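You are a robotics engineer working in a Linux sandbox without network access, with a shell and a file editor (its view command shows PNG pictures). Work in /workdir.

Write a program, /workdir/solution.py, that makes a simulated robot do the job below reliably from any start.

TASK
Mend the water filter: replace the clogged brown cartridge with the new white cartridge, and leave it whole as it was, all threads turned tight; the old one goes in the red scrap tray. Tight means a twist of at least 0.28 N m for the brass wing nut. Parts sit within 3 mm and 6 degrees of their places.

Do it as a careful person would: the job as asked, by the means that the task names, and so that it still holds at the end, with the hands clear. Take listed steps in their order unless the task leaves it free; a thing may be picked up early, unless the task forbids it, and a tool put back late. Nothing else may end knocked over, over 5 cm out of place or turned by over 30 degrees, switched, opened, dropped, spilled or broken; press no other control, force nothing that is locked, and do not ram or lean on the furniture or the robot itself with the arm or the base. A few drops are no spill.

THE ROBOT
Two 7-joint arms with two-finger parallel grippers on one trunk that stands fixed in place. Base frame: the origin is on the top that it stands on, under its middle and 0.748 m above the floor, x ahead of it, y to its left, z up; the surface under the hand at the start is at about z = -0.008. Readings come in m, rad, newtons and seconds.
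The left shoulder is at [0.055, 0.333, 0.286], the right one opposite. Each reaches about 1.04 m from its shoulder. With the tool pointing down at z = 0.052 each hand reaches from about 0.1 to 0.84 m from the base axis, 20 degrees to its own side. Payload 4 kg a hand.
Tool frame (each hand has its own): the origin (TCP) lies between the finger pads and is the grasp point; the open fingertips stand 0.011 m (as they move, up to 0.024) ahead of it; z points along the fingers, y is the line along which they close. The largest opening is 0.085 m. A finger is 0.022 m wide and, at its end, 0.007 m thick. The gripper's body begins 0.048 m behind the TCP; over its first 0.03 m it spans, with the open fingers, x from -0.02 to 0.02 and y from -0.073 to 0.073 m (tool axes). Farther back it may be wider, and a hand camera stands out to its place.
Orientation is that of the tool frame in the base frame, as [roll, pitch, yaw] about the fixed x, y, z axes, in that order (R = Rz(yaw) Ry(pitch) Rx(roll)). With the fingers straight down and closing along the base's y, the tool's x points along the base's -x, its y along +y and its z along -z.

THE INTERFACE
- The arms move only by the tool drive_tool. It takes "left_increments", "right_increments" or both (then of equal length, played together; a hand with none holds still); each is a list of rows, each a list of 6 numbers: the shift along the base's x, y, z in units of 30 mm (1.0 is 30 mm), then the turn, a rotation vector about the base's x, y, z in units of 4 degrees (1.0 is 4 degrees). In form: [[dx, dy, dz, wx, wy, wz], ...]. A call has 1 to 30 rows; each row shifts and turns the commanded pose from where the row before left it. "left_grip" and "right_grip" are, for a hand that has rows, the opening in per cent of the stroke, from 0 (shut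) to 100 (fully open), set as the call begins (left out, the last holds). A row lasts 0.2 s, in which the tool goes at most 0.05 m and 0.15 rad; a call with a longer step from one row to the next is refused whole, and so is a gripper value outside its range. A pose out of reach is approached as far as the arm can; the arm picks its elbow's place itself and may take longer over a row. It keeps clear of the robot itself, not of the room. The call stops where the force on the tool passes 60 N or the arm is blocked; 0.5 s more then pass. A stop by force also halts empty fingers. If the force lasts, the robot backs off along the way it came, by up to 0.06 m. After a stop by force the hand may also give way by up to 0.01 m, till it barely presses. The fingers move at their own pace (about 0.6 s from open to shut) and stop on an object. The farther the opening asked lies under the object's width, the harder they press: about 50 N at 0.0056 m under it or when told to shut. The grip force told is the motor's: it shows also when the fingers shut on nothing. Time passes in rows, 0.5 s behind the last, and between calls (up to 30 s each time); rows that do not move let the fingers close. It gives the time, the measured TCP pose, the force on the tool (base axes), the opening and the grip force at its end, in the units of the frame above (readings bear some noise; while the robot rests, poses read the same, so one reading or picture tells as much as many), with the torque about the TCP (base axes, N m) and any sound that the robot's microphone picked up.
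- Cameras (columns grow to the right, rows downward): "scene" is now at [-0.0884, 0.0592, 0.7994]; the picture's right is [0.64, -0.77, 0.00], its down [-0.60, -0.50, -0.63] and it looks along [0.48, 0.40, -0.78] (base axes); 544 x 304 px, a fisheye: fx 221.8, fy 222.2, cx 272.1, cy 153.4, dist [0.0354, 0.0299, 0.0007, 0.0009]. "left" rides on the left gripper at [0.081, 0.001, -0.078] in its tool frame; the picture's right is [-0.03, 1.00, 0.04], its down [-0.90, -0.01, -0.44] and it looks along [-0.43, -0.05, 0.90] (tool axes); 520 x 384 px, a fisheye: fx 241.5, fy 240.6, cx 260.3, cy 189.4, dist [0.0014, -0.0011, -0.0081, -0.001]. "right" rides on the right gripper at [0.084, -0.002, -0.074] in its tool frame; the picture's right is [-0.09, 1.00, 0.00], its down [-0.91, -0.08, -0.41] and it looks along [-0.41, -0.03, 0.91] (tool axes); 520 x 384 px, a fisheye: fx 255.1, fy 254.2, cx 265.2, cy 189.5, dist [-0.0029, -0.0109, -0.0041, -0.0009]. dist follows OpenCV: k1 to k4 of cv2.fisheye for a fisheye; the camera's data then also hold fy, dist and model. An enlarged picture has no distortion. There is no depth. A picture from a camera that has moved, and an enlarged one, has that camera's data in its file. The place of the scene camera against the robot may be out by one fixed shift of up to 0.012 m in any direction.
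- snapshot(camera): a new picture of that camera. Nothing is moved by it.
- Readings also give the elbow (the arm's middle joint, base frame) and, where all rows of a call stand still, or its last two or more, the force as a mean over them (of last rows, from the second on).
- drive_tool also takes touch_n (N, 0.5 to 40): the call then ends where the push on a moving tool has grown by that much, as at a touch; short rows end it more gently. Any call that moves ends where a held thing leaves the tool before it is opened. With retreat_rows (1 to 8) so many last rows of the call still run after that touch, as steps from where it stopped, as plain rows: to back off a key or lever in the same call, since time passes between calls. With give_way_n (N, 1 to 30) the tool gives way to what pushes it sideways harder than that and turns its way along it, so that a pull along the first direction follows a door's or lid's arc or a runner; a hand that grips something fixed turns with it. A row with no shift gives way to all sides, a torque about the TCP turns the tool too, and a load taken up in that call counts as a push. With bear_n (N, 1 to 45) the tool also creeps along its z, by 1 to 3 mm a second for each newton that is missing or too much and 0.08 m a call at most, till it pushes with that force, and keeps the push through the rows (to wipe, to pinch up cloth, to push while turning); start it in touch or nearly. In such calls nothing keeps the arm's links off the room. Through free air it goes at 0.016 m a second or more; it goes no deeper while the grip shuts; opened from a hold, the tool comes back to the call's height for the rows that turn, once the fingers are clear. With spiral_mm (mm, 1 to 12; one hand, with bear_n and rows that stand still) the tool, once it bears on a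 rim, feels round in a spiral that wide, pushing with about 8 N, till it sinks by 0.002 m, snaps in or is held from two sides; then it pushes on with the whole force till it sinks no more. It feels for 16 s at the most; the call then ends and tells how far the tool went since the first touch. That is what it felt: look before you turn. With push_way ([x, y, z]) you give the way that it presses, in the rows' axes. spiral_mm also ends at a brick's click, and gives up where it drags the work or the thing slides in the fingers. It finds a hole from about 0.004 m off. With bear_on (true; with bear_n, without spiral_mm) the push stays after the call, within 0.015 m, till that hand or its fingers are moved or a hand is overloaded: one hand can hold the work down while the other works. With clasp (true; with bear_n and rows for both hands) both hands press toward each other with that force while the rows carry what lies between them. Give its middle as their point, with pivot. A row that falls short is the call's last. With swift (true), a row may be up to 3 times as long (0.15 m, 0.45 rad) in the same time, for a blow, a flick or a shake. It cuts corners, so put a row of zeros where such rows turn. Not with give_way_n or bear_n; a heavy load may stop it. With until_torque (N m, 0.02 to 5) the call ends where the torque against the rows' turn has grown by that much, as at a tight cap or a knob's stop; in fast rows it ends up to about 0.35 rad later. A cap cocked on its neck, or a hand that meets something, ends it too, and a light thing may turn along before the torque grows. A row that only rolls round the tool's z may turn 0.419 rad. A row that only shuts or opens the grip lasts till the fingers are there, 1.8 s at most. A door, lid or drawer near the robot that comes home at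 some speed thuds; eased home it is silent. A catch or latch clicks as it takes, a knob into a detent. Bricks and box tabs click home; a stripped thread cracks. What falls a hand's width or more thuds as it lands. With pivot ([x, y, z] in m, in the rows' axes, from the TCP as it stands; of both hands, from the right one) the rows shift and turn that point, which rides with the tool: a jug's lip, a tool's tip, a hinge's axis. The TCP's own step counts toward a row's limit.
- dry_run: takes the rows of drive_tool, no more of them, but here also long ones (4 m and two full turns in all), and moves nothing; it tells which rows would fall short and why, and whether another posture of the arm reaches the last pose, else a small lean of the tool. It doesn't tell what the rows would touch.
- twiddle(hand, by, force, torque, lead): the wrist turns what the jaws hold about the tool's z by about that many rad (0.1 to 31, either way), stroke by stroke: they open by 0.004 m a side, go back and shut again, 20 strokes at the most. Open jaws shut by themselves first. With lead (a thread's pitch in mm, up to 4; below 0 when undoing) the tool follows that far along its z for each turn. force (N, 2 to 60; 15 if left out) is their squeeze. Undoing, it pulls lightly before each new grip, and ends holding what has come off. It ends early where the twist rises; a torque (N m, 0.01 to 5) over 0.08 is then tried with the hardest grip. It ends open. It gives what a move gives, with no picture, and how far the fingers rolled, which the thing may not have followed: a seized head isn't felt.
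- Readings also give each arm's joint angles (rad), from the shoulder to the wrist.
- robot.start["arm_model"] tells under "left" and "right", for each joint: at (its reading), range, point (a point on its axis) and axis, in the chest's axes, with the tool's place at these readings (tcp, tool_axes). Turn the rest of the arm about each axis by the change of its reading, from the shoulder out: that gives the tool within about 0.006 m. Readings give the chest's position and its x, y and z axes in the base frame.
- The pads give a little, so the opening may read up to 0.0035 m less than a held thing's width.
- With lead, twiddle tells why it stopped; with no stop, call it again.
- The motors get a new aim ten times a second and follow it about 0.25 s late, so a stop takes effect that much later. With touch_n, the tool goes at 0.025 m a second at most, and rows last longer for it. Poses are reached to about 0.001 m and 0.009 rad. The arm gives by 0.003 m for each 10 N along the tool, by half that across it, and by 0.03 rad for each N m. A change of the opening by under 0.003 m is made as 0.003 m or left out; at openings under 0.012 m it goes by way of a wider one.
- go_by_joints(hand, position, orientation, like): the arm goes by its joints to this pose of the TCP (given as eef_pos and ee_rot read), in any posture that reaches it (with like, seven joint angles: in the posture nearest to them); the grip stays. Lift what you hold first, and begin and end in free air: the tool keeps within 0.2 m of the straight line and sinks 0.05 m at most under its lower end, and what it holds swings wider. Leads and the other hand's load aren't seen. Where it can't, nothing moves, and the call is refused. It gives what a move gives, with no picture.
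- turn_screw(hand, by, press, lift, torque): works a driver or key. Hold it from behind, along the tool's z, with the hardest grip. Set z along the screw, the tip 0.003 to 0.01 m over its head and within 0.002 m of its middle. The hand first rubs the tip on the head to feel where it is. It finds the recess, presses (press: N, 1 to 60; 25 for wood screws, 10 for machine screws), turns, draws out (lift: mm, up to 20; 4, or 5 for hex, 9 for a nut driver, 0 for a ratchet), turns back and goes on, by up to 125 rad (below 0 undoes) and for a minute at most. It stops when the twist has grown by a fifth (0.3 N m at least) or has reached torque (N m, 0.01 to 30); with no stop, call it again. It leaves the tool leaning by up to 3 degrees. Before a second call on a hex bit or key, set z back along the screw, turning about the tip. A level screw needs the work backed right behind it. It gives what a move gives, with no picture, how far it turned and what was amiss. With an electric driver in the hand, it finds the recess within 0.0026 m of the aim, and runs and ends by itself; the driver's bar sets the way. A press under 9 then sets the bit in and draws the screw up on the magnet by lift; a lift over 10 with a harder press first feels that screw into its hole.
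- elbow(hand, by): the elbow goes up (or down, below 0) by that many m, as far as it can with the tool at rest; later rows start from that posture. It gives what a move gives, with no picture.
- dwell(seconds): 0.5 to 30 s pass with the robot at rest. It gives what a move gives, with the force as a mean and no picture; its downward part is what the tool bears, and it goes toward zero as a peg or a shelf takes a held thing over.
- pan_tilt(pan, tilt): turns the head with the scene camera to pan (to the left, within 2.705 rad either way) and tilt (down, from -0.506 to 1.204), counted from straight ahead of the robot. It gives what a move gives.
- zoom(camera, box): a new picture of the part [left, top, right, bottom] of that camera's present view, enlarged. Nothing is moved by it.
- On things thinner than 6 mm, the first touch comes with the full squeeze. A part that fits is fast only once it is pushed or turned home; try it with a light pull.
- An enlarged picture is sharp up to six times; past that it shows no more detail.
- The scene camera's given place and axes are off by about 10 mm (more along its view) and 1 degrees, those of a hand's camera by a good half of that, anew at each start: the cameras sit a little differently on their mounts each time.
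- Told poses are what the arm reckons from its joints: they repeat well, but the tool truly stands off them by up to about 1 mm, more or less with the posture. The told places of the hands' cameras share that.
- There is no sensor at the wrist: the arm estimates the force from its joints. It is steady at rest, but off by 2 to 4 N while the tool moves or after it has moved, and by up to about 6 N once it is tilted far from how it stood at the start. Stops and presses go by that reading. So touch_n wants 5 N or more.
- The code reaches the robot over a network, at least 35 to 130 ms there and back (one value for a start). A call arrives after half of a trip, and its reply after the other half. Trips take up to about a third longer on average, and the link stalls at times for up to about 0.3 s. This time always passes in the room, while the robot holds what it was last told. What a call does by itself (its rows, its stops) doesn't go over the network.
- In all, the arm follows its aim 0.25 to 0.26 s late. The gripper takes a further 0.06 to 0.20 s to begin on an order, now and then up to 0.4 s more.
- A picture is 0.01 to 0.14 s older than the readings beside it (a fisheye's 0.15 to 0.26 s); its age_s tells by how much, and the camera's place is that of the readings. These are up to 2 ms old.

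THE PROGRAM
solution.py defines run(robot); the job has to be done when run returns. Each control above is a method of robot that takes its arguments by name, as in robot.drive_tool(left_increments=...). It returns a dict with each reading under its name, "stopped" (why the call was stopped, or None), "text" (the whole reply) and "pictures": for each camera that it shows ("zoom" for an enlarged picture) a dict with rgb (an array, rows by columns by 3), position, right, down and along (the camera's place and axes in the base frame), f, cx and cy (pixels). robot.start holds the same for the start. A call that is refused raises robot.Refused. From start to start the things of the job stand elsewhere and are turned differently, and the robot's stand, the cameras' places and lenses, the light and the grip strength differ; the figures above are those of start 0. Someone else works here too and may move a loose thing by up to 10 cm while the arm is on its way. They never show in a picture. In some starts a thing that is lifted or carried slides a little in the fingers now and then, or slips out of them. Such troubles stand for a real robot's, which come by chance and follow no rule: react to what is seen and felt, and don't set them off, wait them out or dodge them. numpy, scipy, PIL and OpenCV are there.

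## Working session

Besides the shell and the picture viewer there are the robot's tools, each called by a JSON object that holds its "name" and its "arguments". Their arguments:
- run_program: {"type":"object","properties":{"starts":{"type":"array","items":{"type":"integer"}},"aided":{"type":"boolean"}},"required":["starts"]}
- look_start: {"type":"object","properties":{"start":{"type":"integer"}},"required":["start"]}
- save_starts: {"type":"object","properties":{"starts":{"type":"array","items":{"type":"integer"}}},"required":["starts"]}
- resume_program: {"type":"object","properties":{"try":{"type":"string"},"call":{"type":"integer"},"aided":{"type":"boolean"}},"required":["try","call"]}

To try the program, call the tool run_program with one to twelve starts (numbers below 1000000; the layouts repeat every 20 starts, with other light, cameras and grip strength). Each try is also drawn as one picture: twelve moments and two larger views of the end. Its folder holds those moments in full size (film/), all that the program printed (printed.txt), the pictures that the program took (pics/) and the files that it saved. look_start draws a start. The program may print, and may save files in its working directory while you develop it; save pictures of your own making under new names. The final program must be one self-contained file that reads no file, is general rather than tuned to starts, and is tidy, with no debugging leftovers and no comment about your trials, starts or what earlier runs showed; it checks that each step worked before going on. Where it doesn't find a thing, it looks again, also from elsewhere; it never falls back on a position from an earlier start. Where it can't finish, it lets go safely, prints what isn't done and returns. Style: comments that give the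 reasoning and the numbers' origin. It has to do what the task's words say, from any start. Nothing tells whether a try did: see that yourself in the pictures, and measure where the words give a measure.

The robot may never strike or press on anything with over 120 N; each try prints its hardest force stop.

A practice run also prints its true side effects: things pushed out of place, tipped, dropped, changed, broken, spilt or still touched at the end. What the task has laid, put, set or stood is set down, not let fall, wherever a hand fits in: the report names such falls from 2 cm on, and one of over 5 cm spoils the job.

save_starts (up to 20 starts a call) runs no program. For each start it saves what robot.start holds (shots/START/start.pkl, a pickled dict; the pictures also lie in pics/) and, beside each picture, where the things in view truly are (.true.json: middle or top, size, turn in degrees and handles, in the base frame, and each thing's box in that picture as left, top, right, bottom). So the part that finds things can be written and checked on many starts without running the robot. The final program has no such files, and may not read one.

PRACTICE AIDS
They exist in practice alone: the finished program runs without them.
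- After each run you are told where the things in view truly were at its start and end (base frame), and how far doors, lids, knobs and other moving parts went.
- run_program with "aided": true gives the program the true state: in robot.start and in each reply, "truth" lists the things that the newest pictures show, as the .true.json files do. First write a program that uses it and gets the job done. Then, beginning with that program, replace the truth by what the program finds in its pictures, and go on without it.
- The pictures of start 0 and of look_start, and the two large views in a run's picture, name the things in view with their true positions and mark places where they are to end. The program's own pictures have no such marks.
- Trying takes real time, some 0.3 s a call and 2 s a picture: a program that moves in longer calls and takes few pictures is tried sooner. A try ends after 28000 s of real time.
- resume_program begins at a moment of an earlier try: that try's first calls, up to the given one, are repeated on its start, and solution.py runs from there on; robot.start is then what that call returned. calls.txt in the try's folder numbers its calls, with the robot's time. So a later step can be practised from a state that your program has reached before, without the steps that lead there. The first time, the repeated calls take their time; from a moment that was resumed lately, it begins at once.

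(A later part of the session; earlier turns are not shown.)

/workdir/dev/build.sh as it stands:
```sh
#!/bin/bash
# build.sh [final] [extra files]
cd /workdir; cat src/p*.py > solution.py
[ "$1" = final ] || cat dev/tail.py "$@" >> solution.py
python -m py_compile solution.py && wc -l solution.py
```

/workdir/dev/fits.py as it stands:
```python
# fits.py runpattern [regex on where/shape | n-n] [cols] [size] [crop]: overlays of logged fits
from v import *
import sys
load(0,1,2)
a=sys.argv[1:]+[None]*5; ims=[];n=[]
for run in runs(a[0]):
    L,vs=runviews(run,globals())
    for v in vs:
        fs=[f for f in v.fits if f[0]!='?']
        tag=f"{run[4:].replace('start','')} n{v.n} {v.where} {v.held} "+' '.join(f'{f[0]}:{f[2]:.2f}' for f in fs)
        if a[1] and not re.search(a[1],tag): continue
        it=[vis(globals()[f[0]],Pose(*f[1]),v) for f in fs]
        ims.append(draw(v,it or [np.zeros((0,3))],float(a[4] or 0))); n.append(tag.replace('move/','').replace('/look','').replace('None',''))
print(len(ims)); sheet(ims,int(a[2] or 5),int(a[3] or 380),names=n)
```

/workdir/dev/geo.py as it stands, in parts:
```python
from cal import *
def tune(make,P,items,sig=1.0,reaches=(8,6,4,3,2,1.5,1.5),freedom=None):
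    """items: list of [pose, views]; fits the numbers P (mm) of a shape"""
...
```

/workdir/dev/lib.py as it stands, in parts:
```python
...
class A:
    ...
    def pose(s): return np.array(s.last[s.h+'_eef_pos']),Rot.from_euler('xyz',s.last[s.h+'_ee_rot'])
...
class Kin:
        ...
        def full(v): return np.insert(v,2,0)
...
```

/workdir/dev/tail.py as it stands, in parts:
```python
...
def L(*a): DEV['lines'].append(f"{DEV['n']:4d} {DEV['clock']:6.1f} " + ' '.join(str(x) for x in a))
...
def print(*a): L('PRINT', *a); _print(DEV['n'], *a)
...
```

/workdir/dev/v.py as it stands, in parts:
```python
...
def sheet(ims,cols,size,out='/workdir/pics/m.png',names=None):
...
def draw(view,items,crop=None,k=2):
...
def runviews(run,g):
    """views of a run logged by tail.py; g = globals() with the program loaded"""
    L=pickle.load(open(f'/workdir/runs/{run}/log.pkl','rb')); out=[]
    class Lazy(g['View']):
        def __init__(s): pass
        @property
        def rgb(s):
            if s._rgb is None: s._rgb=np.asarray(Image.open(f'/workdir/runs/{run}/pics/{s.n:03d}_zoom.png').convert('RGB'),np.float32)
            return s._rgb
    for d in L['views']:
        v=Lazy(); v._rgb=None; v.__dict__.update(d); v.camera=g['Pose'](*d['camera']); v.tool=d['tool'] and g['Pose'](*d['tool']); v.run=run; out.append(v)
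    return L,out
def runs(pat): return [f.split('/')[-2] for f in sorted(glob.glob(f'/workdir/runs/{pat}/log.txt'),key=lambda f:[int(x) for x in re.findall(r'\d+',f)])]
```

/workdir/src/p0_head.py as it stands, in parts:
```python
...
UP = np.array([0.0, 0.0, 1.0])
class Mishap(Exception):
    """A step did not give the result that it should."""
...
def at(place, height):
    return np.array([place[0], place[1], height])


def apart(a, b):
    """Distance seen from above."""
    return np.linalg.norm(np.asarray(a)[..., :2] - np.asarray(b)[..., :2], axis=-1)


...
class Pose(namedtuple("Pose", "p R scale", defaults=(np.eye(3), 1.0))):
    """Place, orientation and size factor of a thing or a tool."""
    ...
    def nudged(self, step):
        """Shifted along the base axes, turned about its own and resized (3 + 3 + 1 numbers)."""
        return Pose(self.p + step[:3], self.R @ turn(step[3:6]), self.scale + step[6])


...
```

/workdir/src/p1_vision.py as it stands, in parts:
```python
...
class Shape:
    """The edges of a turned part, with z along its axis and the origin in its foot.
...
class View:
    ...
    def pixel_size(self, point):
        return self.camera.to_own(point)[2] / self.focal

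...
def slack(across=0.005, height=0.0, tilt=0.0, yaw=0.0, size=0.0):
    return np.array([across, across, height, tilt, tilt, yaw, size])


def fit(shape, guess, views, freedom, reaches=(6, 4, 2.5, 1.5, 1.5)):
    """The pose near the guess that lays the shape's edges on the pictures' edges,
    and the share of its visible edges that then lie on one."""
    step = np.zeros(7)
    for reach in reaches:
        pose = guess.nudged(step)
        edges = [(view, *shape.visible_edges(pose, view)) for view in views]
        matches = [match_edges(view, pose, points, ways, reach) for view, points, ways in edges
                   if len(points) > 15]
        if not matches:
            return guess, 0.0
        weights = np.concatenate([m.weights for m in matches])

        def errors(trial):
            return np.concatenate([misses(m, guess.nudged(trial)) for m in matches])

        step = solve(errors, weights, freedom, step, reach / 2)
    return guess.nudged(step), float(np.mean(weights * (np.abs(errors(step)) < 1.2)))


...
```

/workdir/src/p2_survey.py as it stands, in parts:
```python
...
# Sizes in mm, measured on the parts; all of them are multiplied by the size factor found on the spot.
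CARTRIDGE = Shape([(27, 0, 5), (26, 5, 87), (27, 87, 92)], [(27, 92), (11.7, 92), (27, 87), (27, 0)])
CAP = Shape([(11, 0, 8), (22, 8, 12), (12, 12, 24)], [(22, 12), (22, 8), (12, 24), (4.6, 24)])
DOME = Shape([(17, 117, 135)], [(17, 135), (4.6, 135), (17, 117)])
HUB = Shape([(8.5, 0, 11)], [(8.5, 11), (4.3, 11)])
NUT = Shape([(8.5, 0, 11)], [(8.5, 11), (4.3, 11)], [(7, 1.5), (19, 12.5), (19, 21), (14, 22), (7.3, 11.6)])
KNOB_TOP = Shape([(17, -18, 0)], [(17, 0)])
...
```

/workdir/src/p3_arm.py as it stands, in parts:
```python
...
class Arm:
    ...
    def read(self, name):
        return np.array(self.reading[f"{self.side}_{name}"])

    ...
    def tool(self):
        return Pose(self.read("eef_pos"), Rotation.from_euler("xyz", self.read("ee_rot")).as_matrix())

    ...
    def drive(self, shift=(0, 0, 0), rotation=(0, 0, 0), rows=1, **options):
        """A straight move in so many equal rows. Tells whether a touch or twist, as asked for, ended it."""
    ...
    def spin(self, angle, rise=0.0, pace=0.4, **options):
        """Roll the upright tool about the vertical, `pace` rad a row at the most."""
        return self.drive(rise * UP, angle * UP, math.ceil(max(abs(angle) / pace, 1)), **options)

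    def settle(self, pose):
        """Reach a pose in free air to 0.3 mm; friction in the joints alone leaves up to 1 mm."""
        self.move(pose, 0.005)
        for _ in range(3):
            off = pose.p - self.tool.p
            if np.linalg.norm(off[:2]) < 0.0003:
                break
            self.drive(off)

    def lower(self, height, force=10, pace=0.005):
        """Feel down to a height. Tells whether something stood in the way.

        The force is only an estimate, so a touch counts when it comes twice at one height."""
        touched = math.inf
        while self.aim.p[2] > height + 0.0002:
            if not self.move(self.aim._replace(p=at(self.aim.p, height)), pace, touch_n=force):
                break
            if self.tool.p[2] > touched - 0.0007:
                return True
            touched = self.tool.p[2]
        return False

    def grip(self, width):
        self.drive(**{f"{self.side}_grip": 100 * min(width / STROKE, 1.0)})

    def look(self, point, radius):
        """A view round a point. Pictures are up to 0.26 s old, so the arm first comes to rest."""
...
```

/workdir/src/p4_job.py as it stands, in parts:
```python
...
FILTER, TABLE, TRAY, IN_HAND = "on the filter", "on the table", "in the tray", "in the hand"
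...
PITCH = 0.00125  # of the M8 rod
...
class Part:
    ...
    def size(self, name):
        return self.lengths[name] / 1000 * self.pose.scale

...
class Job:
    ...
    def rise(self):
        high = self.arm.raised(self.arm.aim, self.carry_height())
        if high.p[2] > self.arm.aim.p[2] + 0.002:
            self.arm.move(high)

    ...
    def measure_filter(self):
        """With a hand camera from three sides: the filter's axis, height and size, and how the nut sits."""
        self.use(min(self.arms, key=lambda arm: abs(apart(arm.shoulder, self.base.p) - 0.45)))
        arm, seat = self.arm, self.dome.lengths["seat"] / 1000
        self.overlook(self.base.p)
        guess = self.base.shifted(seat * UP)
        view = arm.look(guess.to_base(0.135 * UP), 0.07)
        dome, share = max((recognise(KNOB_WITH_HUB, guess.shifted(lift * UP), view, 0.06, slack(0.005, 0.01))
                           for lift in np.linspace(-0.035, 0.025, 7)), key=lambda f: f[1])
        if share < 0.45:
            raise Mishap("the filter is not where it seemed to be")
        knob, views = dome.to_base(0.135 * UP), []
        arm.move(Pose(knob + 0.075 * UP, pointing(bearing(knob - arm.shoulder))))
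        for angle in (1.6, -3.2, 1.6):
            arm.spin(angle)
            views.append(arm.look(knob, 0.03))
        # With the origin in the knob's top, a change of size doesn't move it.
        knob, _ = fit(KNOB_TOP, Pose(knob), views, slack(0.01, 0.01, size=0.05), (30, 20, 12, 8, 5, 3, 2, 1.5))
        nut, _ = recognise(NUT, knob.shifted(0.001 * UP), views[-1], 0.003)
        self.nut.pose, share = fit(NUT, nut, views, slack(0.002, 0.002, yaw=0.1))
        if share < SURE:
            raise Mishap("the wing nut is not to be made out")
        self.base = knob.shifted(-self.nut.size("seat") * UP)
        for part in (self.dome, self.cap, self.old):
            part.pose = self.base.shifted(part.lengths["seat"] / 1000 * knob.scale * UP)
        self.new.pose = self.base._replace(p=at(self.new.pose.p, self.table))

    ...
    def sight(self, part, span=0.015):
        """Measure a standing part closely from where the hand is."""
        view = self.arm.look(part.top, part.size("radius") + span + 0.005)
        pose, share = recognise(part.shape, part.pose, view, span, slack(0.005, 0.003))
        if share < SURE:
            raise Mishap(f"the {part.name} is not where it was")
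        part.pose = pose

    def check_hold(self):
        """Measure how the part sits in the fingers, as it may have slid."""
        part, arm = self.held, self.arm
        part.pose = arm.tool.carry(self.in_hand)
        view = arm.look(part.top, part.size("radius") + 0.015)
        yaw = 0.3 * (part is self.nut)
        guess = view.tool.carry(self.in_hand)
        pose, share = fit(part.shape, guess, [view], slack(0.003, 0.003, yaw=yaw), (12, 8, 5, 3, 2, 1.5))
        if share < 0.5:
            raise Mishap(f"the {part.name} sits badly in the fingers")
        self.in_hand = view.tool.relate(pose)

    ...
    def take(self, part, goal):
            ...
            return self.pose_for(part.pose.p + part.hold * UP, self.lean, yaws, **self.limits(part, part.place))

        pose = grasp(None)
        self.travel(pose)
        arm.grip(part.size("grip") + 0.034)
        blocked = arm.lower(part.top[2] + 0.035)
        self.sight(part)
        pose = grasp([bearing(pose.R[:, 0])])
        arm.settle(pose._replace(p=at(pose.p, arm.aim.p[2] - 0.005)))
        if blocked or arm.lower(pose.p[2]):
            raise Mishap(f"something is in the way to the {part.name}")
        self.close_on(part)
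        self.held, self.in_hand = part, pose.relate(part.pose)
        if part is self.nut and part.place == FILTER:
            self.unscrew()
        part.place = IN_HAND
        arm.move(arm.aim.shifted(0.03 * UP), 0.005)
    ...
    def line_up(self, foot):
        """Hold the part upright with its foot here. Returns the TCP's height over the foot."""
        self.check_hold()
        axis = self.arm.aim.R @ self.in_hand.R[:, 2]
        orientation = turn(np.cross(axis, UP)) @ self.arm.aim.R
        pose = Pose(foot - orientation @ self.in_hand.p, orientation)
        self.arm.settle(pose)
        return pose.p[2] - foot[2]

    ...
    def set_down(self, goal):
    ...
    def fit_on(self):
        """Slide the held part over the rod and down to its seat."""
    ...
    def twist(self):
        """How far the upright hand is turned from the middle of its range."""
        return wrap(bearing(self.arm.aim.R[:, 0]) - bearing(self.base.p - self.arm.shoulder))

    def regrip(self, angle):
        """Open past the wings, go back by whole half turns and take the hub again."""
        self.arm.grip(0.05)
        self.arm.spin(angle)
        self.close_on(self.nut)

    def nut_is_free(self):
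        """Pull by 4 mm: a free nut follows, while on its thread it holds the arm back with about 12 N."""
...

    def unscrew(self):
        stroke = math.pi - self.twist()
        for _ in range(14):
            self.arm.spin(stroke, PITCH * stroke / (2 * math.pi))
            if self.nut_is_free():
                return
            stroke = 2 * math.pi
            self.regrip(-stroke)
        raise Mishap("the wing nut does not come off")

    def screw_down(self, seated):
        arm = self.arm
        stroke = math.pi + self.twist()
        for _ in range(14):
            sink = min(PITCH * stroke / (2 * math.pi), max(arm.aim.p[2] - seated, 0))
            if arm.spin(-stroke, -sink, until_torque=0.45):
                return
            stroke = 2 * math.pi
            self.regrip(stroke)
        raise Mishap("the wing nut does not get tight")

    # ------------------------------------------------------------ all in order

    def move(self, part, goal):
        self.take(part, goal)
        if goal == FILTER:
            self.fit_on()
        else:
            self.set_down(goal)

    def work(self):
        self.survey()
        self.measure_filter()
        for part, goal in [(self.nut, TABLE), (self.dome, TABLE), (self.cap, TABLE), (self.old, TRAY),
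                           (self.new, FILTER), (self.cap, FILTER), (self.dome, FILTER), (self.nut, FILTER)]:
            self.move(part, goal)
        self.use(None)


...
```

View /workdir/pics/m.png

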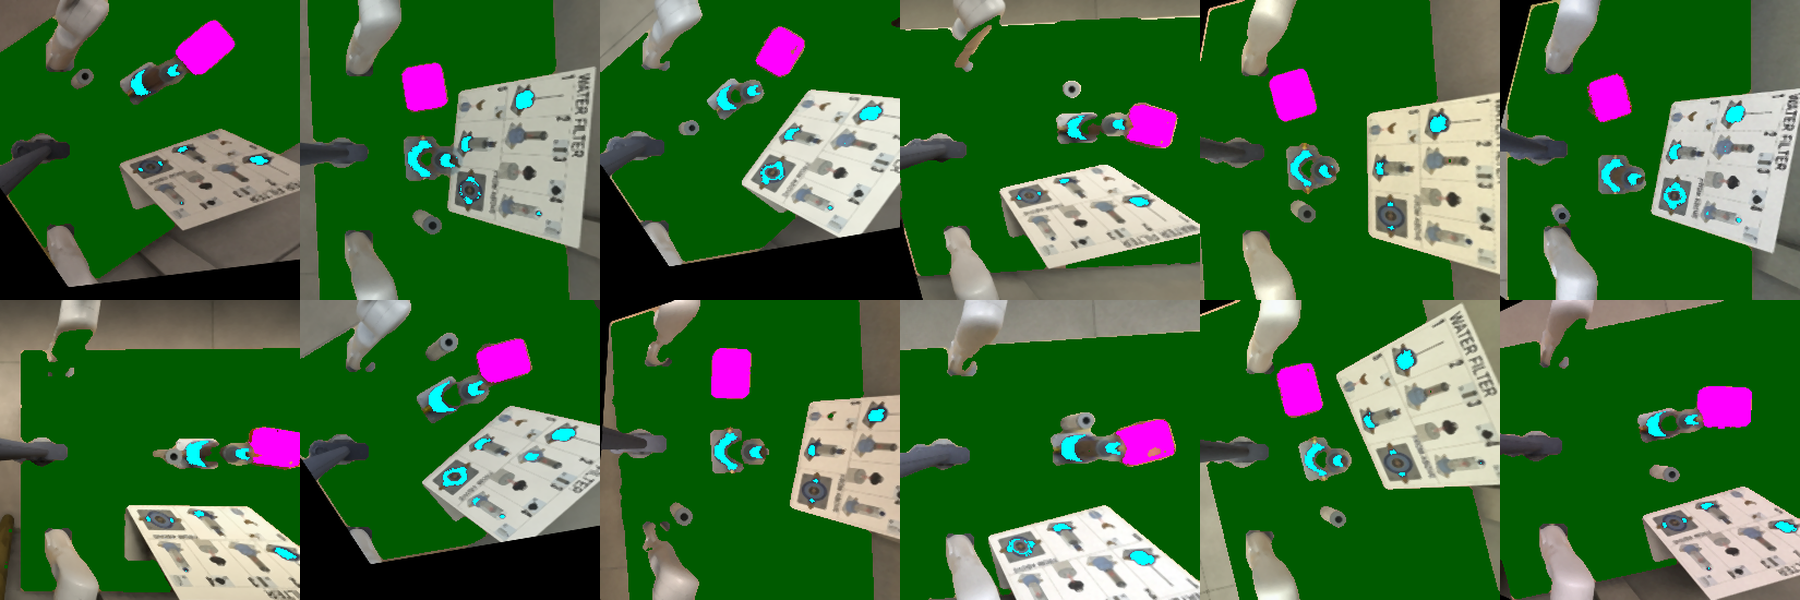

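```bash
cd /workdir && ls runs/015_start101/pics | grep png | tr '\n' ' '; python - <<'E'
s=open('/workdir/dev/v.py').read()
s=s.replace("Image.open(f'/workdir/runs/{run}/pics/{s.n:03d}_zoom.png')","Image.open(s.file)").replace("for d in L['views']:\n        v=Lazy();","for d,f in zip(L['views'],sorted(glob.glob(f'/workdir/runs/{run}/pics/*_zoom.png'),key=lambda f:int(f.split('/')[-1].split('_')[0]))):\n        v=Lazy(); v.file=f;")
open('/workdir/dev/v.py','w').write(s)
s=open('/workdir/src/p1_vision.py').read()
s=s.replace('''    return guess.nudged(step), float(np.mean(weights * (np.abs(errors(step)) < 1.2)))''','''    # An edge counts as found within 1.2 px, or in a close view within 0.3 mm.
    near = np.concatenate([np.full(len(m.points), max(1.2, 0.0003 / m.view.pixel_size(guess.p))) for m in matches])
    return guess.nudged(step), float(np.mean(weights * (np.abs(errors(step)) < near)))''')
open('/workdir/src/p1_vision.py','w').write(s)
s=open('/workdir/src/p4_job.py').read()
s=s.replace("arm.look(knob, 0.03)","arm.look(knob, 0.045)").replace("(1.6, -3.2, 1.6)","(1.4, -2.8, 1.4)")
s=s.replace('''part.size("radius") + span + 0.005''','''part.size("radius") + 0.025''').replace('''part.size("radius") + 0.015''','''part.size("radius") + 0.025''')
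old=s[s.index("    def unscrew"):s.index("    # ------------------------------------------------------------ all in order")]
new='''    def unscrew(self):
        stroke = math.pi / 2 - self.twist()
        for _ in range(24):
            self.arm.spin(stroke, PITCH * stroke / (2 * math.pi))
            if self.nut_is_free():
                return
            stroke = math.pi
            self.regrip(-stroke)
        raise Mishap("the wing nut does not come off")

    def screw_down(self, seated):
        arm = self.arm
        stroke = math.pi / 2 + self.twist()
        for _ in range(24):
            sink = min(PITCH * stroke / (2 * math.pi), max(arm.aim.p[2] - seated, 0))
            if arm.spin(-stroke, -sink, until_torque=0.45):
                return
            stroke = math.pi
            self.regrip(stroke)
        raise Mishap("the wing nut does not get tight")

'''
s=s.replace(old,new).replace("stroke = math.pi / 2 - self.twist()","stroke = max(math.pi / 2 - self.twist(), 0.2)").replace("stroke = math.pi / 2 + self.twist()","stroke = max(math.pi / 2 + self.twist(), 0.2)")
open('/workdir/src/p4_job.py','w').write(s)
E
dev/build.sh
```

```text
000_left.png 000_right.png 000_scene.png 007_zoom.png 008_zoom.png 013_zoom.png 016_zoom.png 017_zoom.png 018_zoom.png 023_zoom.png 027_zoom.png 030_zoom.png 1072 solution.py
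```

{"name": "run_program", "arguments": {"starts": [101,102,111], "aided": true}}

```text
start 101: the program ran to its end; ended at 342 s after 209 calls; force stops 0; side effects: none; picture: runs/016_start101/film.png
truly, at the start (base frame, m): white cartridge middle [0.292, -0.2, 0.037], turned -159.0 degrees; black sealing cap middle [0.299, -0.041, 0.131], turned -91.0 degrees; clear filter dome middle [0.299, -0.041, 0.102], turned -91.0 degrees; brass wing nut middle [0.299, -0.041, 0.18], turned -91.0 degrees; clogged brown cartridge middle [0.299, -0.041, 0.081], turned -91.0 degrees; bore scrap top [0.297, 0.209, -0.004], turned -87.0 degrees; leaflet middle [0.579, -0.007, 0.124], turned -105.0 degrees; red scrap tray middle [0.297, 0.209, 0.007], turned -87.0 degrees
truly, at the end (base frame, m): white cartridge middle [0.292, -0.2, 0.037], turned -159.0 degrees; black sealing cap middle [0.155, -0.03, 0.003], turned -5.0 degrees; clear filter dome middle [0.154, -0.207, 0.058], turned -103.0 degrees; brass wing nut middle [0.137, -0.112, 0.002], turned 44.0 degrees; clogged brown cartridge middle [0.299, -0.041, 0.081], turned -91.0 degrees; bore scrap top [0.297, 0.209, -0.004], turned -87.0 degrees; leaflet middle [0.579, -0.007, 0.124], turned -105.0 degrees; red scrap tray middle [0.297, 0.209, 0.007], turned -87.0 degrees
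209 e "solution.py", line 794, in sight
    raise Mishap(f"the {part.name} is not where it was")
<run_path>.Mishap: the old cartridge is not where it was

end 209 342.0

start 102: the program ran to its end; ended at 221 s after 138 calls; force stops 0; side effects: bore head is still touched; picture: runs/016_start102/film.png
truly, at the start (base frame, m): white cartridge middle [0.285, -0.23, 0.039], turned -70.0 degrees; black sealing cap middle [0.289, -0.019, 0.14], turned -87.0 degrees; clear filter dome middle [0.289, -0.019, 0.11], turned -87.0 degrees; brass wing nut middle [0.289, -0.019, 0.195], turned -61.0 degrees; clogged brown cartridge middle [0.289, -0.019, 0.087], turned -87.0 degrees; bore scrap top [0.292, 0.235, -0.006], turned -80.0 degrees; leaflet middle [0.504, 0.001, 0.127], turned -95.0 degrees; red scrap tray middle [0.292, 0.235, 0.006], turned -80.0 degrees
truly, at the end (base frame, m): white cartridge middle [0.285, -0.23, 0.039], turned -70.0 degrees; black sealing cap middle [0.289, -0.019, 0.14], turned -87.0 degrees; clear filter dome middle [0.289, -0.02, 0.11], turned -88.0 degrees; brass wing nut middle [0.154, -0.125, 0.002], turned -123.0 degrees; clogged brown cartridge middle [0.289, -0.019, 0.087], turned -87.0 degrees; bore scrap top [0.292, 0.235, -0.006], turned -80.0 degrees; leaflet middle [0.504, 0.001, 0.127], turned -95.0 degrees; red scrap tray middle [0.292, 0.235, 0.006], turned -80.0 degrees
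138 ed}")
<run_path>.Mishap: the left arm stopped: stopped in row 6 (left hand): the held thing left the tool; the commanded pose is now the measured one

end 138 221.0

start 111: the program ran to its end; ended at 301 s after 190 calls; force stops 0; side effects: none; picture: runs/016_start111/film.png
truly, at the start (base frame, m): white cartridge middle [0.426, -0.011, 0.043], turned -75.0 degrees; black sealing cap middle [0.573, 0.0, 0.14], turned -179.0 degrees; clear filter dome middle [0.573, 0.0, 0.111], turned -179.0 degrees; brass wing nut middle [0.573, 0.0, 0.191], turned -17.0 degrees; clogged brown cartridge middle [0.573, 0.0, 0.089], turned -179.0 degrees; bore scrap top [0.844, 0.028, 0.0], turned 172.0 degrees; leaflet middle [0.534, -0.294, 0.138], turned -180.0 degrees
truly, at the end (base frame, m): white cartridge middle [0.426, -0.011, 0.043], turned -75.0 degrees; black sealing cap middle [0.219, 0.195, 0.009], turned -138.0 degrees; clear filter dome middle [0.282, 0.034, 0.065], turned -153.0 degrees; brass wing nut middle [0.364, 0.132, 0.008], turned -146.0 degrees; clogged brown cartridge middle [0.572, 0.001, 0.089], turned -179.0 degrees; bore scrap top [0.844, 0.028, 0.0], turned 172.0 degrees; leaflet middle [0.534, -0.294, 0.138], turned -180.0 degrees; red scrap tray middle [0.844, 0.028, 0.01], turned 172.0 degrees
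190 e "solution.py", line 794, in sight
    raise Mishap(f"the {part.name} is not where it was")
<run_path>.Mishap: the old cartridge is not where it was

end 190 301.0
```

```bash
cd /workdir && cat > dev/lg.sh <<'E'
#!/bin/bash
# lg.sh run from to [grep]
awk -v a=$2 -v b=$3 '$1+0>=a && $1+0<=b && $1 ~ /^[0-9]+$/' /workdir/runs/$1/log.txt | grep -E "${4:-.}" | sed -E 's/move\///; s/ +/ /g; s/\[ /[/g; s/ \]/]/g; s/(stopped in row [0-9]+) \((left|right) hand\)(: [^;]*);.*/\1\3/; s/^ ?([0-9]+) [0-9.]+/\1/' | if [ -z "$Q" ]; then sed -E 's/ q \[[^]]*\]//'; else cat; fi | cut -c1-190
E
chmod +x dev/lg.sh; dev/lg.sh 016_start102 25 42; dev/lg.sh 016_start102 104 140; cd dev; python fits.py '016_start101' 'sight|hold|overlook/look' 6 320
```

```text
25 FIT measure_filter KNOB_TOP [289. -19.1 182.2] d [1. 2.3 -8.9] tilt 0.0 s 1.055 share 0.66
25 FIT measure_filter NUT [289. -19.1 183.8] d [-0. -0. 0.5] tilt 0.0 s 1.055 share 0.89
25 FIT measure_filter NUT [288.9 -18.9 183.4] d [-0.1 0.2 -0.4] tilt 0.0 s 1.055 share 0.62
26 take/travel/rise/move l [288.1 -20.9 270.7] F [-3 1 -2] T 0.07 w 85.3 
27 take/travel/swing l [288.8 -19.2 270.9] F [-3 1 0] T 0.09 w 85.3 
28 take/grip l [288.8 -19.2 270.9] F [-3 1 0] T 0.09 w 51.2 
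29 take/lower/move l [289. -19. 241.4] F [-1 2 -1] T 0.26 w 51.2 
30 take/sight/look l [289. -19. 241.7] F [-1 2 0] T 0.28 w 51.2 
31 FIT sight NUT [288.8 -18.7 182.9] d [-0.1 0.2 -0.5] tilt 0.0 s 1.055 share 0.81
32 take/settle/move l [288.9 -19. 236.4] F [-4 2 2] T 0.17 w 51.2 
33 take/lower/move l [289. -18.2 209.] F [-3 0 -2] T 0.14 w 51.2 
34 take/close_on/grip l [289.2 -18.8 209.6] F [-1 1 -1] T 0.03 w 16.8 
35 take/unscrew/spin l [289.2 -18.7 209.8] F [-1 2 -1] T 0.05 w 16.8 held[0 0 15] tilt0 yaw-22 
36 take/unscrew/nut_is_free l [289.2 -18.6 209.8] F [-1 0 -11] T 0.1 w 16.8 held[0 0 15] tilt0 yaw-23 
37 take/unscrew/nut_is_free l [289.2 -18.7 209.8] F [-3 2 -1] T 0.09 w 16.8 held[0 0 15] tilt0 yaw-23 
38 take/unscrew/regrip/grip l [289.2 -18.6 209.8] F [-3 1 -1] T 0.06 w 50.4 held[0 0 15] tilt0 yaw-23 
39 take/unscrew/regrip/spin l [290.3 -19.1 210.6] F [-4 2 -2] T 0.05 w 50.4 held[1 1 16] tilt0 yaw-23 
40 take/unscrew/regrip/close_on/grip l [289. -18.7 210.4] F [-4 0 -1] T 0.08 w 16.8 held[0 0 15] tilt0 yaw-23 
41 take/unscrew/spin l [288.9 -19. 210.9] F [-3 3 -1] T 0.01 w 16.8 held[0 0 16] tilt0 yaw-22 
42 take/unscrew/nut_is_free l [288.9 -19. 210.9] F [-2 1 -12] T 0.01 w 16.8 held[0 0 16] tilt0 yaw-23 
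104 take/unscrew/regrip/grip l [288.9 -19. 218.8] F [-4 2 0] T 0.0 w 50.4 held[0 0 17] tilt0 yaw-22 
105 take/unscrew/regrip/spin l [289.6 -18.2 219.] F [-3 1 1] T -0.02 w 50.4 held[1 0 17] tilt0 yaw-22 
106 take/unscrew/regrip/close_on/grip l [289.1 -18.7 218.8] F [-1 0 0] T -0.03 w 16.8 held[0 0 17] tilt0 yaw-22 
107 take/unscrew/spin l [288.8 -18.9 219.9] F [-1 1 1] T 0.11 w 16.8 held[0 0 17] tilt0 yaw-22 
108 take/unscrew/nut_is_free l [288.3 -18.8 223.1] F [-2 2 -3] T 0.17 w 16.8 held[0 0 17] tilt0 yaw-22 
109 take/move l [288.8 -18.4 253.7] F [-4 3 -2] T 0.04 w 16.8 held[0 0 17] tilt0 yaw-22 
110 set_down/overlook/travel/swing l [171.5 -37.2 271.8] F [-4 2 -2] T 0.06 w 16.8 held[0 1 17] tilt0 yaw-22 
111 set_down/overlook/look l [171.6 -37.1 271.8] F [-4 2 -2] T 0.06 w 16.8 held[0 0 17] tilt0 yaw-22 
112 FIT update CARTRIDGE [284.7 -229. -8.3] d [19.7 2.1 -0.5] tilt 0.0 s 1.055 share 0.94
113 set_down/bring/travel/swing l [153.7 -126. 251.6] F [-3 3 -3] T 0.17 w 16.8 held[0 0 17] tilt0 yaw-22 
114 set_down/lower/move l [153.9 -125.8 102.8] F [-2 0 0] T 0.22 w 16.8 held[0 0 17] tilt0 yaw-22 
115 set_down/lower/move l [153.9 -125.6 57.] F [-2 0 -1] T -0.01 w 16.8 held[0 0 17] tilt0 yaw-22 
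116 set_down/line_up/check_hold/look l [153.8 -125.8 57.2] F [-3 1 -1] T -0.04 w 16.8 held[0 0 17] tilt0 yaw-22 
117 FIT check_hold NUT [154. -126.2 29.2] d [0.1 0. -1.8] tilt 0.0 s 1.055 share 0.76
118 set_down/line_up/settle/move l [153.9 -126.1 53.9] F [-3 1 1] T 0.08 w 16.8 held[0 0 17] tilt0 yaw-22 
119 set_down/lower/move l [153.8 -125.8 23.2] F [-2 3 -1] T 0.02 w 16.8 held[0 0 16] tilt0 yaw-22 
120 set_down/lower/move l [154. -126.6 18.7] F [-3 1 1] T 0.17 w 16.8 held[-1 0 17] tilt0 yaw-22 stopped in row 6: TOUCH
121 set_down/lower/move l [154. -126.4 18.7] F [-2 2 0] T 0.26 w 16.8 held[0 0 17] tilt0 yaw-22 stopped in row 3: TOUCH
122 set_down/let_go/grip l [153.9 -126.1 18.6] F [-2 3 0] T 0.13 w 51.7 
123 set_down/let_go/move l [153.9 -126.3 48.8] F [-3 0 -2] T -0.01 w 51.7 
124 set_down/let_go/sight/look l [153.7 -126.1 48.3] F [-3 0 -3] T -0.01 w 51.2 
125 FIT sight NUT [154.1 -125.1 -9.3] d [-0.2 1.3 0.2] tilt 0.0 s 1.055 share 0.78
126 take/travel/rise/move l [153.8 -125.3 270.7] F [-2 1 -1] T 0.07 w 51.7 
127 take/travel/swing l [289.3 -18.8 270.9] F [-2 1 -2] T -0.04 w 51.7 
128 take/grip l [289.1 -18.9 270.8] F [-2 1 -2] T -0.03 w 70.3 
129 take/lower/move l [289. -18.8 217.] F [-3 1 1] T 0.1 w 70.3 
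130 take/sight/look l [288.9 -18.8 217.2] F [-3 2 1] T 0.12 w 70.3 
131 FIT sight DOME [289.1 -19.1 39.4] d [0.1 -0.1 -0.4] tilt 0.0 s 1.055 share 0.89
132 take/settle/move l [288.7 -19. 212.] F [-4 2 -1] T 0.05 w 70.3 
133 take/settle l [288.6 -19. 212.] F [-4 2 -1] T 0.04 w 70.3 
134 take/settle l [290.1 -19. 212.2] F [-4 2 -1] T 0.03 w 70.3 
135 take/settle l [288.6 -18.8 211.9] F [-3 1 0] T 0.13 w 70.3 
136 take/lower/move l [288.6 -19.1 187.3] F [-3 3 1] T 0.24 w 70.3 
137 take/close_on/grip l [288.7 -18.7 188.1] F [-5 2 0] T 0.05 w 35.9 
138 take/move l [288.8 -18.8 214.] F [-4 2 -2] T 0.1 w 8.0 held[1 1 104] tilt0 yaw-54 stopped in row 6: the held thing left the tool
138 Traceback (most recent call last):
138 PRINT ed}")
15
```

View /workdir/pics/m.png

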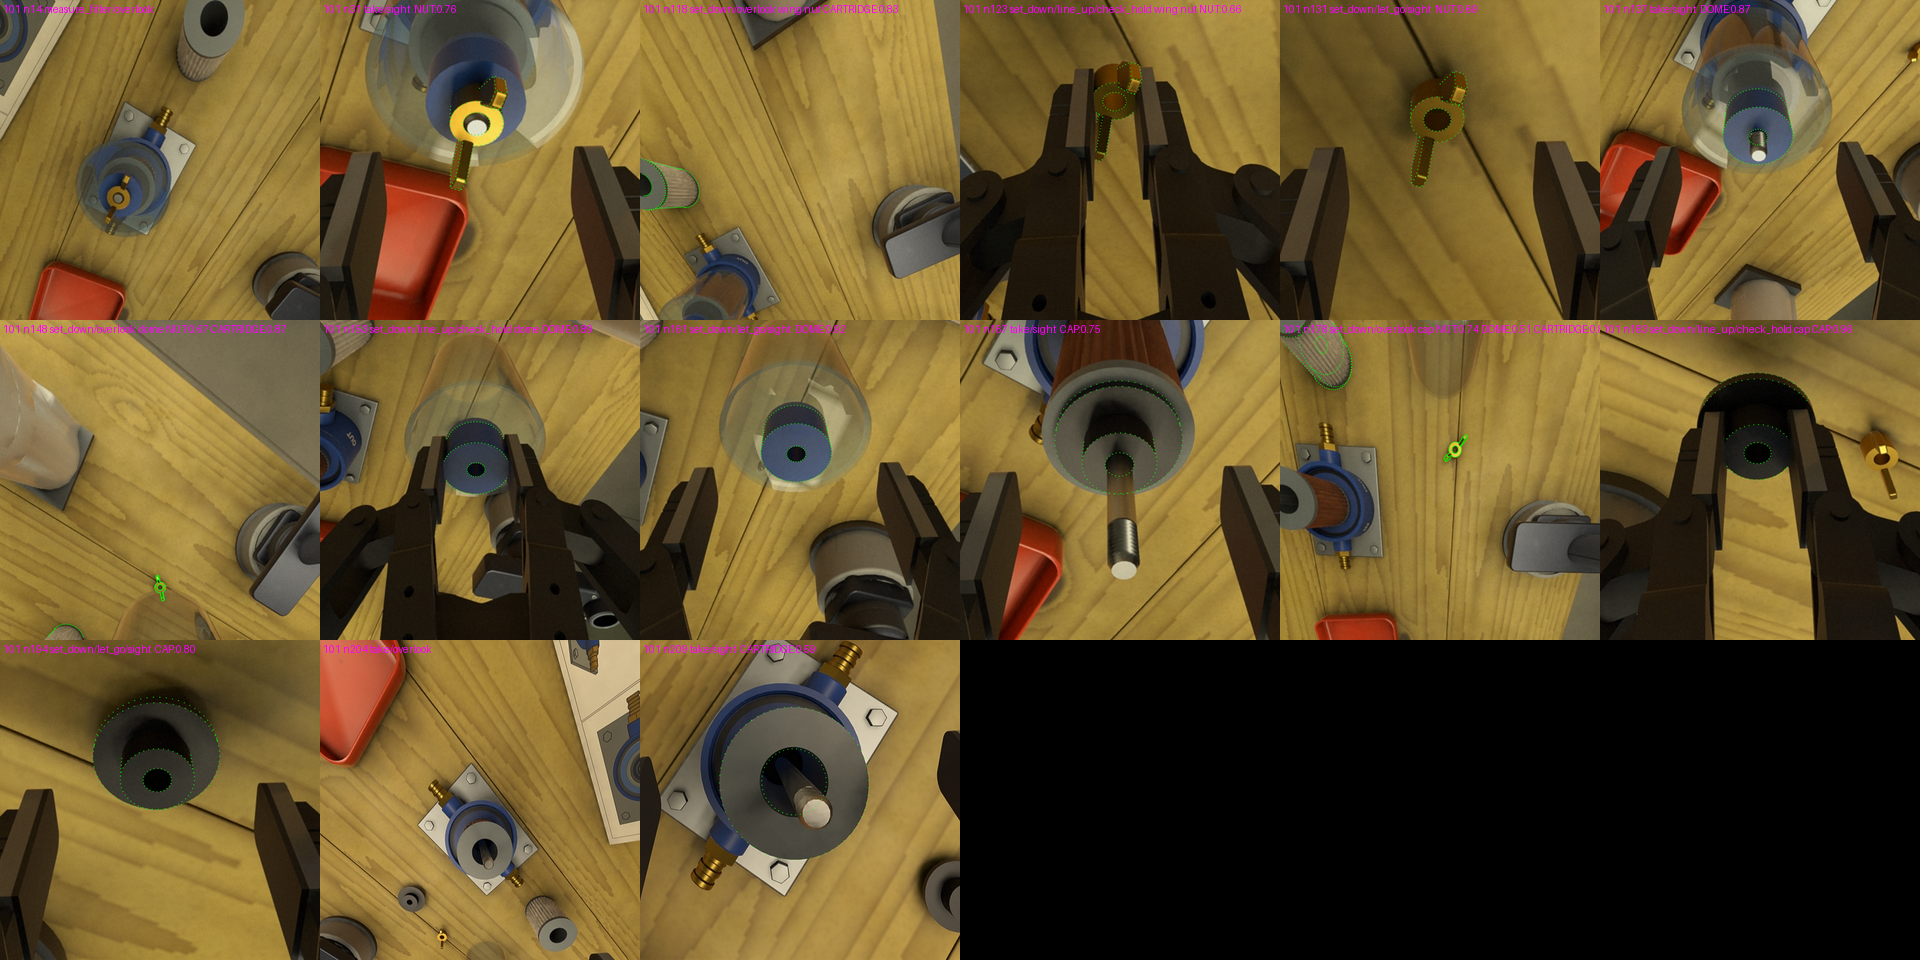

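```bash
cd /workdir/dev && sed -i 's/^from cal import \*/from v import *\nload(0,1,2)/' geo.py && cat > geo2.py <<'E'
from geo import *
import sys
I={}
for run in runs(sys.argv[1]):
    L,vs=runviews(run,globals())
    for v in vs:
        if 'sight' in v.where:
            for f in v.fits:
                if f[2]>.45: I.setdefault(f[0],[]).append([Pose(*f[1]),[v]])
print({k:len(v) for k,v in I.items()})
fr=slack(.003,.0005)
mk={'CARTRIDGE':(lambda P:Shape([(27,0,P[1]),(P[2],P[1],92-P[1]),(27,92-P[1],92)],[(27,92),(P[0],92),(27,92-P[1]),(P[3],0)]),[12,5,26,27]),
'CAP':(lambda P:Shape([(11,0,P[0]),(22,P[0],P[1]),(P[2],P[1],24)],[(22,P[1]),(22,P[0]),(P[2],24),(P[3],24)]),[8,12,12,4.6]),
'DOME':(lambda P:Shape([(17,P[0],135)],[(17,135),(P[1],135),(17,P[0]),(P[2],P[0])]),[117,4.6,40.5]),
'NUT':(lambda P:Shape([(8.5,0,11)],[(8.5,11),(P[0],11),(8.5,P[1])],[7,P[2],*P[3:]]),[4.3,0,1.5,19,12.5,19,21,14,22,7.3,11.6])}
ims=[]
for k,(make,P) in mk.items():
    P=tune(make,P,I[k][:24],freedom=fr,reaches=(5,4,3,2,1.5,1.5)); sh=make(P)
    print(k,[round(fit(sh,p,v,fr)[1],2) for p,v in I[k][:24]])
    ims+=[draw(v[0],[vis(sh,p,v[0])],1.2) for p,v in I[k][:4]]
sheet(ims,4,440)
E
python geo2.py '016*'
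```

```text
{'NUT': 6, 'DOME': 5, 'CAP': 4, 'CARTRIDGE': 2}
[12.37  2.33 26.   27.09]
CARTRIDGE [0.93, 0.83]
[ 7.91 11.79 12.01  4.56]
CAP [0.76, 0.81, 0.68, 0.78]
[116.95   4.64  40.66]
DOME [0.85, 0.87, 0.84, 0.71, 0.83]
[ 4.31 -0.11 -1.96 18.61 12.06 18.67 20.98 14.   21.46  7.38 11.55]
NUT [0.83, 0.77, 0.85, 0.85, 0.83, 0.76]
```

```bash
cd /workdir && python - <<'E'
s=open('/workdir/src/p2_survey.py').read()
s=s.replace("[(27, 0, 5), (26, 5, 87), (27, 87, 92)], [(27, 92), (11.7, 92), (27, 87), (27, 0)]","[(27, 0, 2.5), (26, 2.5, 89.5), (27, 89.5, 92)], [(27, 92), (12.4, 92), (27, 0), (12.4, 0)]")
s=s.replace("[(17, 135), (4.6, 135), (17, 117)])","[(17, 135), (4.6, 135), (17, 117), (40.6, 117)])")
s=s.replace("[(8.5, 11), (4.3, 11)], [(7, 1.5), (19, 12.5), (19, 21), (14, 22), (7.3, 11.6)]","[(8.5, 11), (4.3, 11), (8.5, 0), (4.3, 0)],\n            [(8.5, 0), (18.6, 12), (18.7, 21), (14, 21.5), (7.4, 11.5)]")
open('/workdir/src/p2_survey.py','w').write(s)
s=open('/workdir/src/p3_arm.py').read()
s=s.replace(s[s.index("    def settle("):s.index("    def lower(")],"")
open('/workdir/src/p3_arm.py','w').write(s)
s=open('/workdir/src/p4_job.py').read()
s=s.replace("arm.settle(pose._replace(p=at(pose.p, arm.aim.p[2] - 0.005)))","arm.move(pose._replace(p=at(pose.p, arm.aim.p[2])))").replace("self.arm.settle(pose)","self.arm.move(pose, 0.01)")
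old=s[s.index("    def move(self, part, goal)"):s.index("    def work(")]
new='''    def recover(self, part):
        """After a mishap: keep what is still held; else open, and guess where the part has got to."""
        arm = self.arm
        arm.drive()
        if self.held and part.place == IN_HAND and abs(arm.width - part.size("grip")) < 0.0035:
            return
        if self.held:
            on_rod = apart(arm.tool.p, self.base.p) < 0.015
            part.place, self.held = FILTER if on_rod else TABLE, None
            foot = self.base.p + part.size("seat") * UP if on_rod else at(arm.tool.p, self.table)
            part.pose = self.base._replace(p=foot + 0.008 * (on_rod and part is self.nut) * UP)
        arm.grip(part.size("grip") + 0.034)
        arm.look(part.top, 0.1)
        self.rise()

    def move(self, part, goal):
        for _ in range(3):
            try:
                if not self.held:
                    self.take(part, goal)
                return self.fit_on() if goal == FILTER else self.set_down(goal)
            except Mishap as mishap:
                print(f"Trying again: {mishap}"[:100])
                self.recover(part)
        raise Mishap(f"the {part.name} is not {goal}")

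'''
s=s.replace(old,new)
open('/workdir/src/p4_job.py','w').write(s)
E
dev/build.sh
```

```text
1083 solution.py
```

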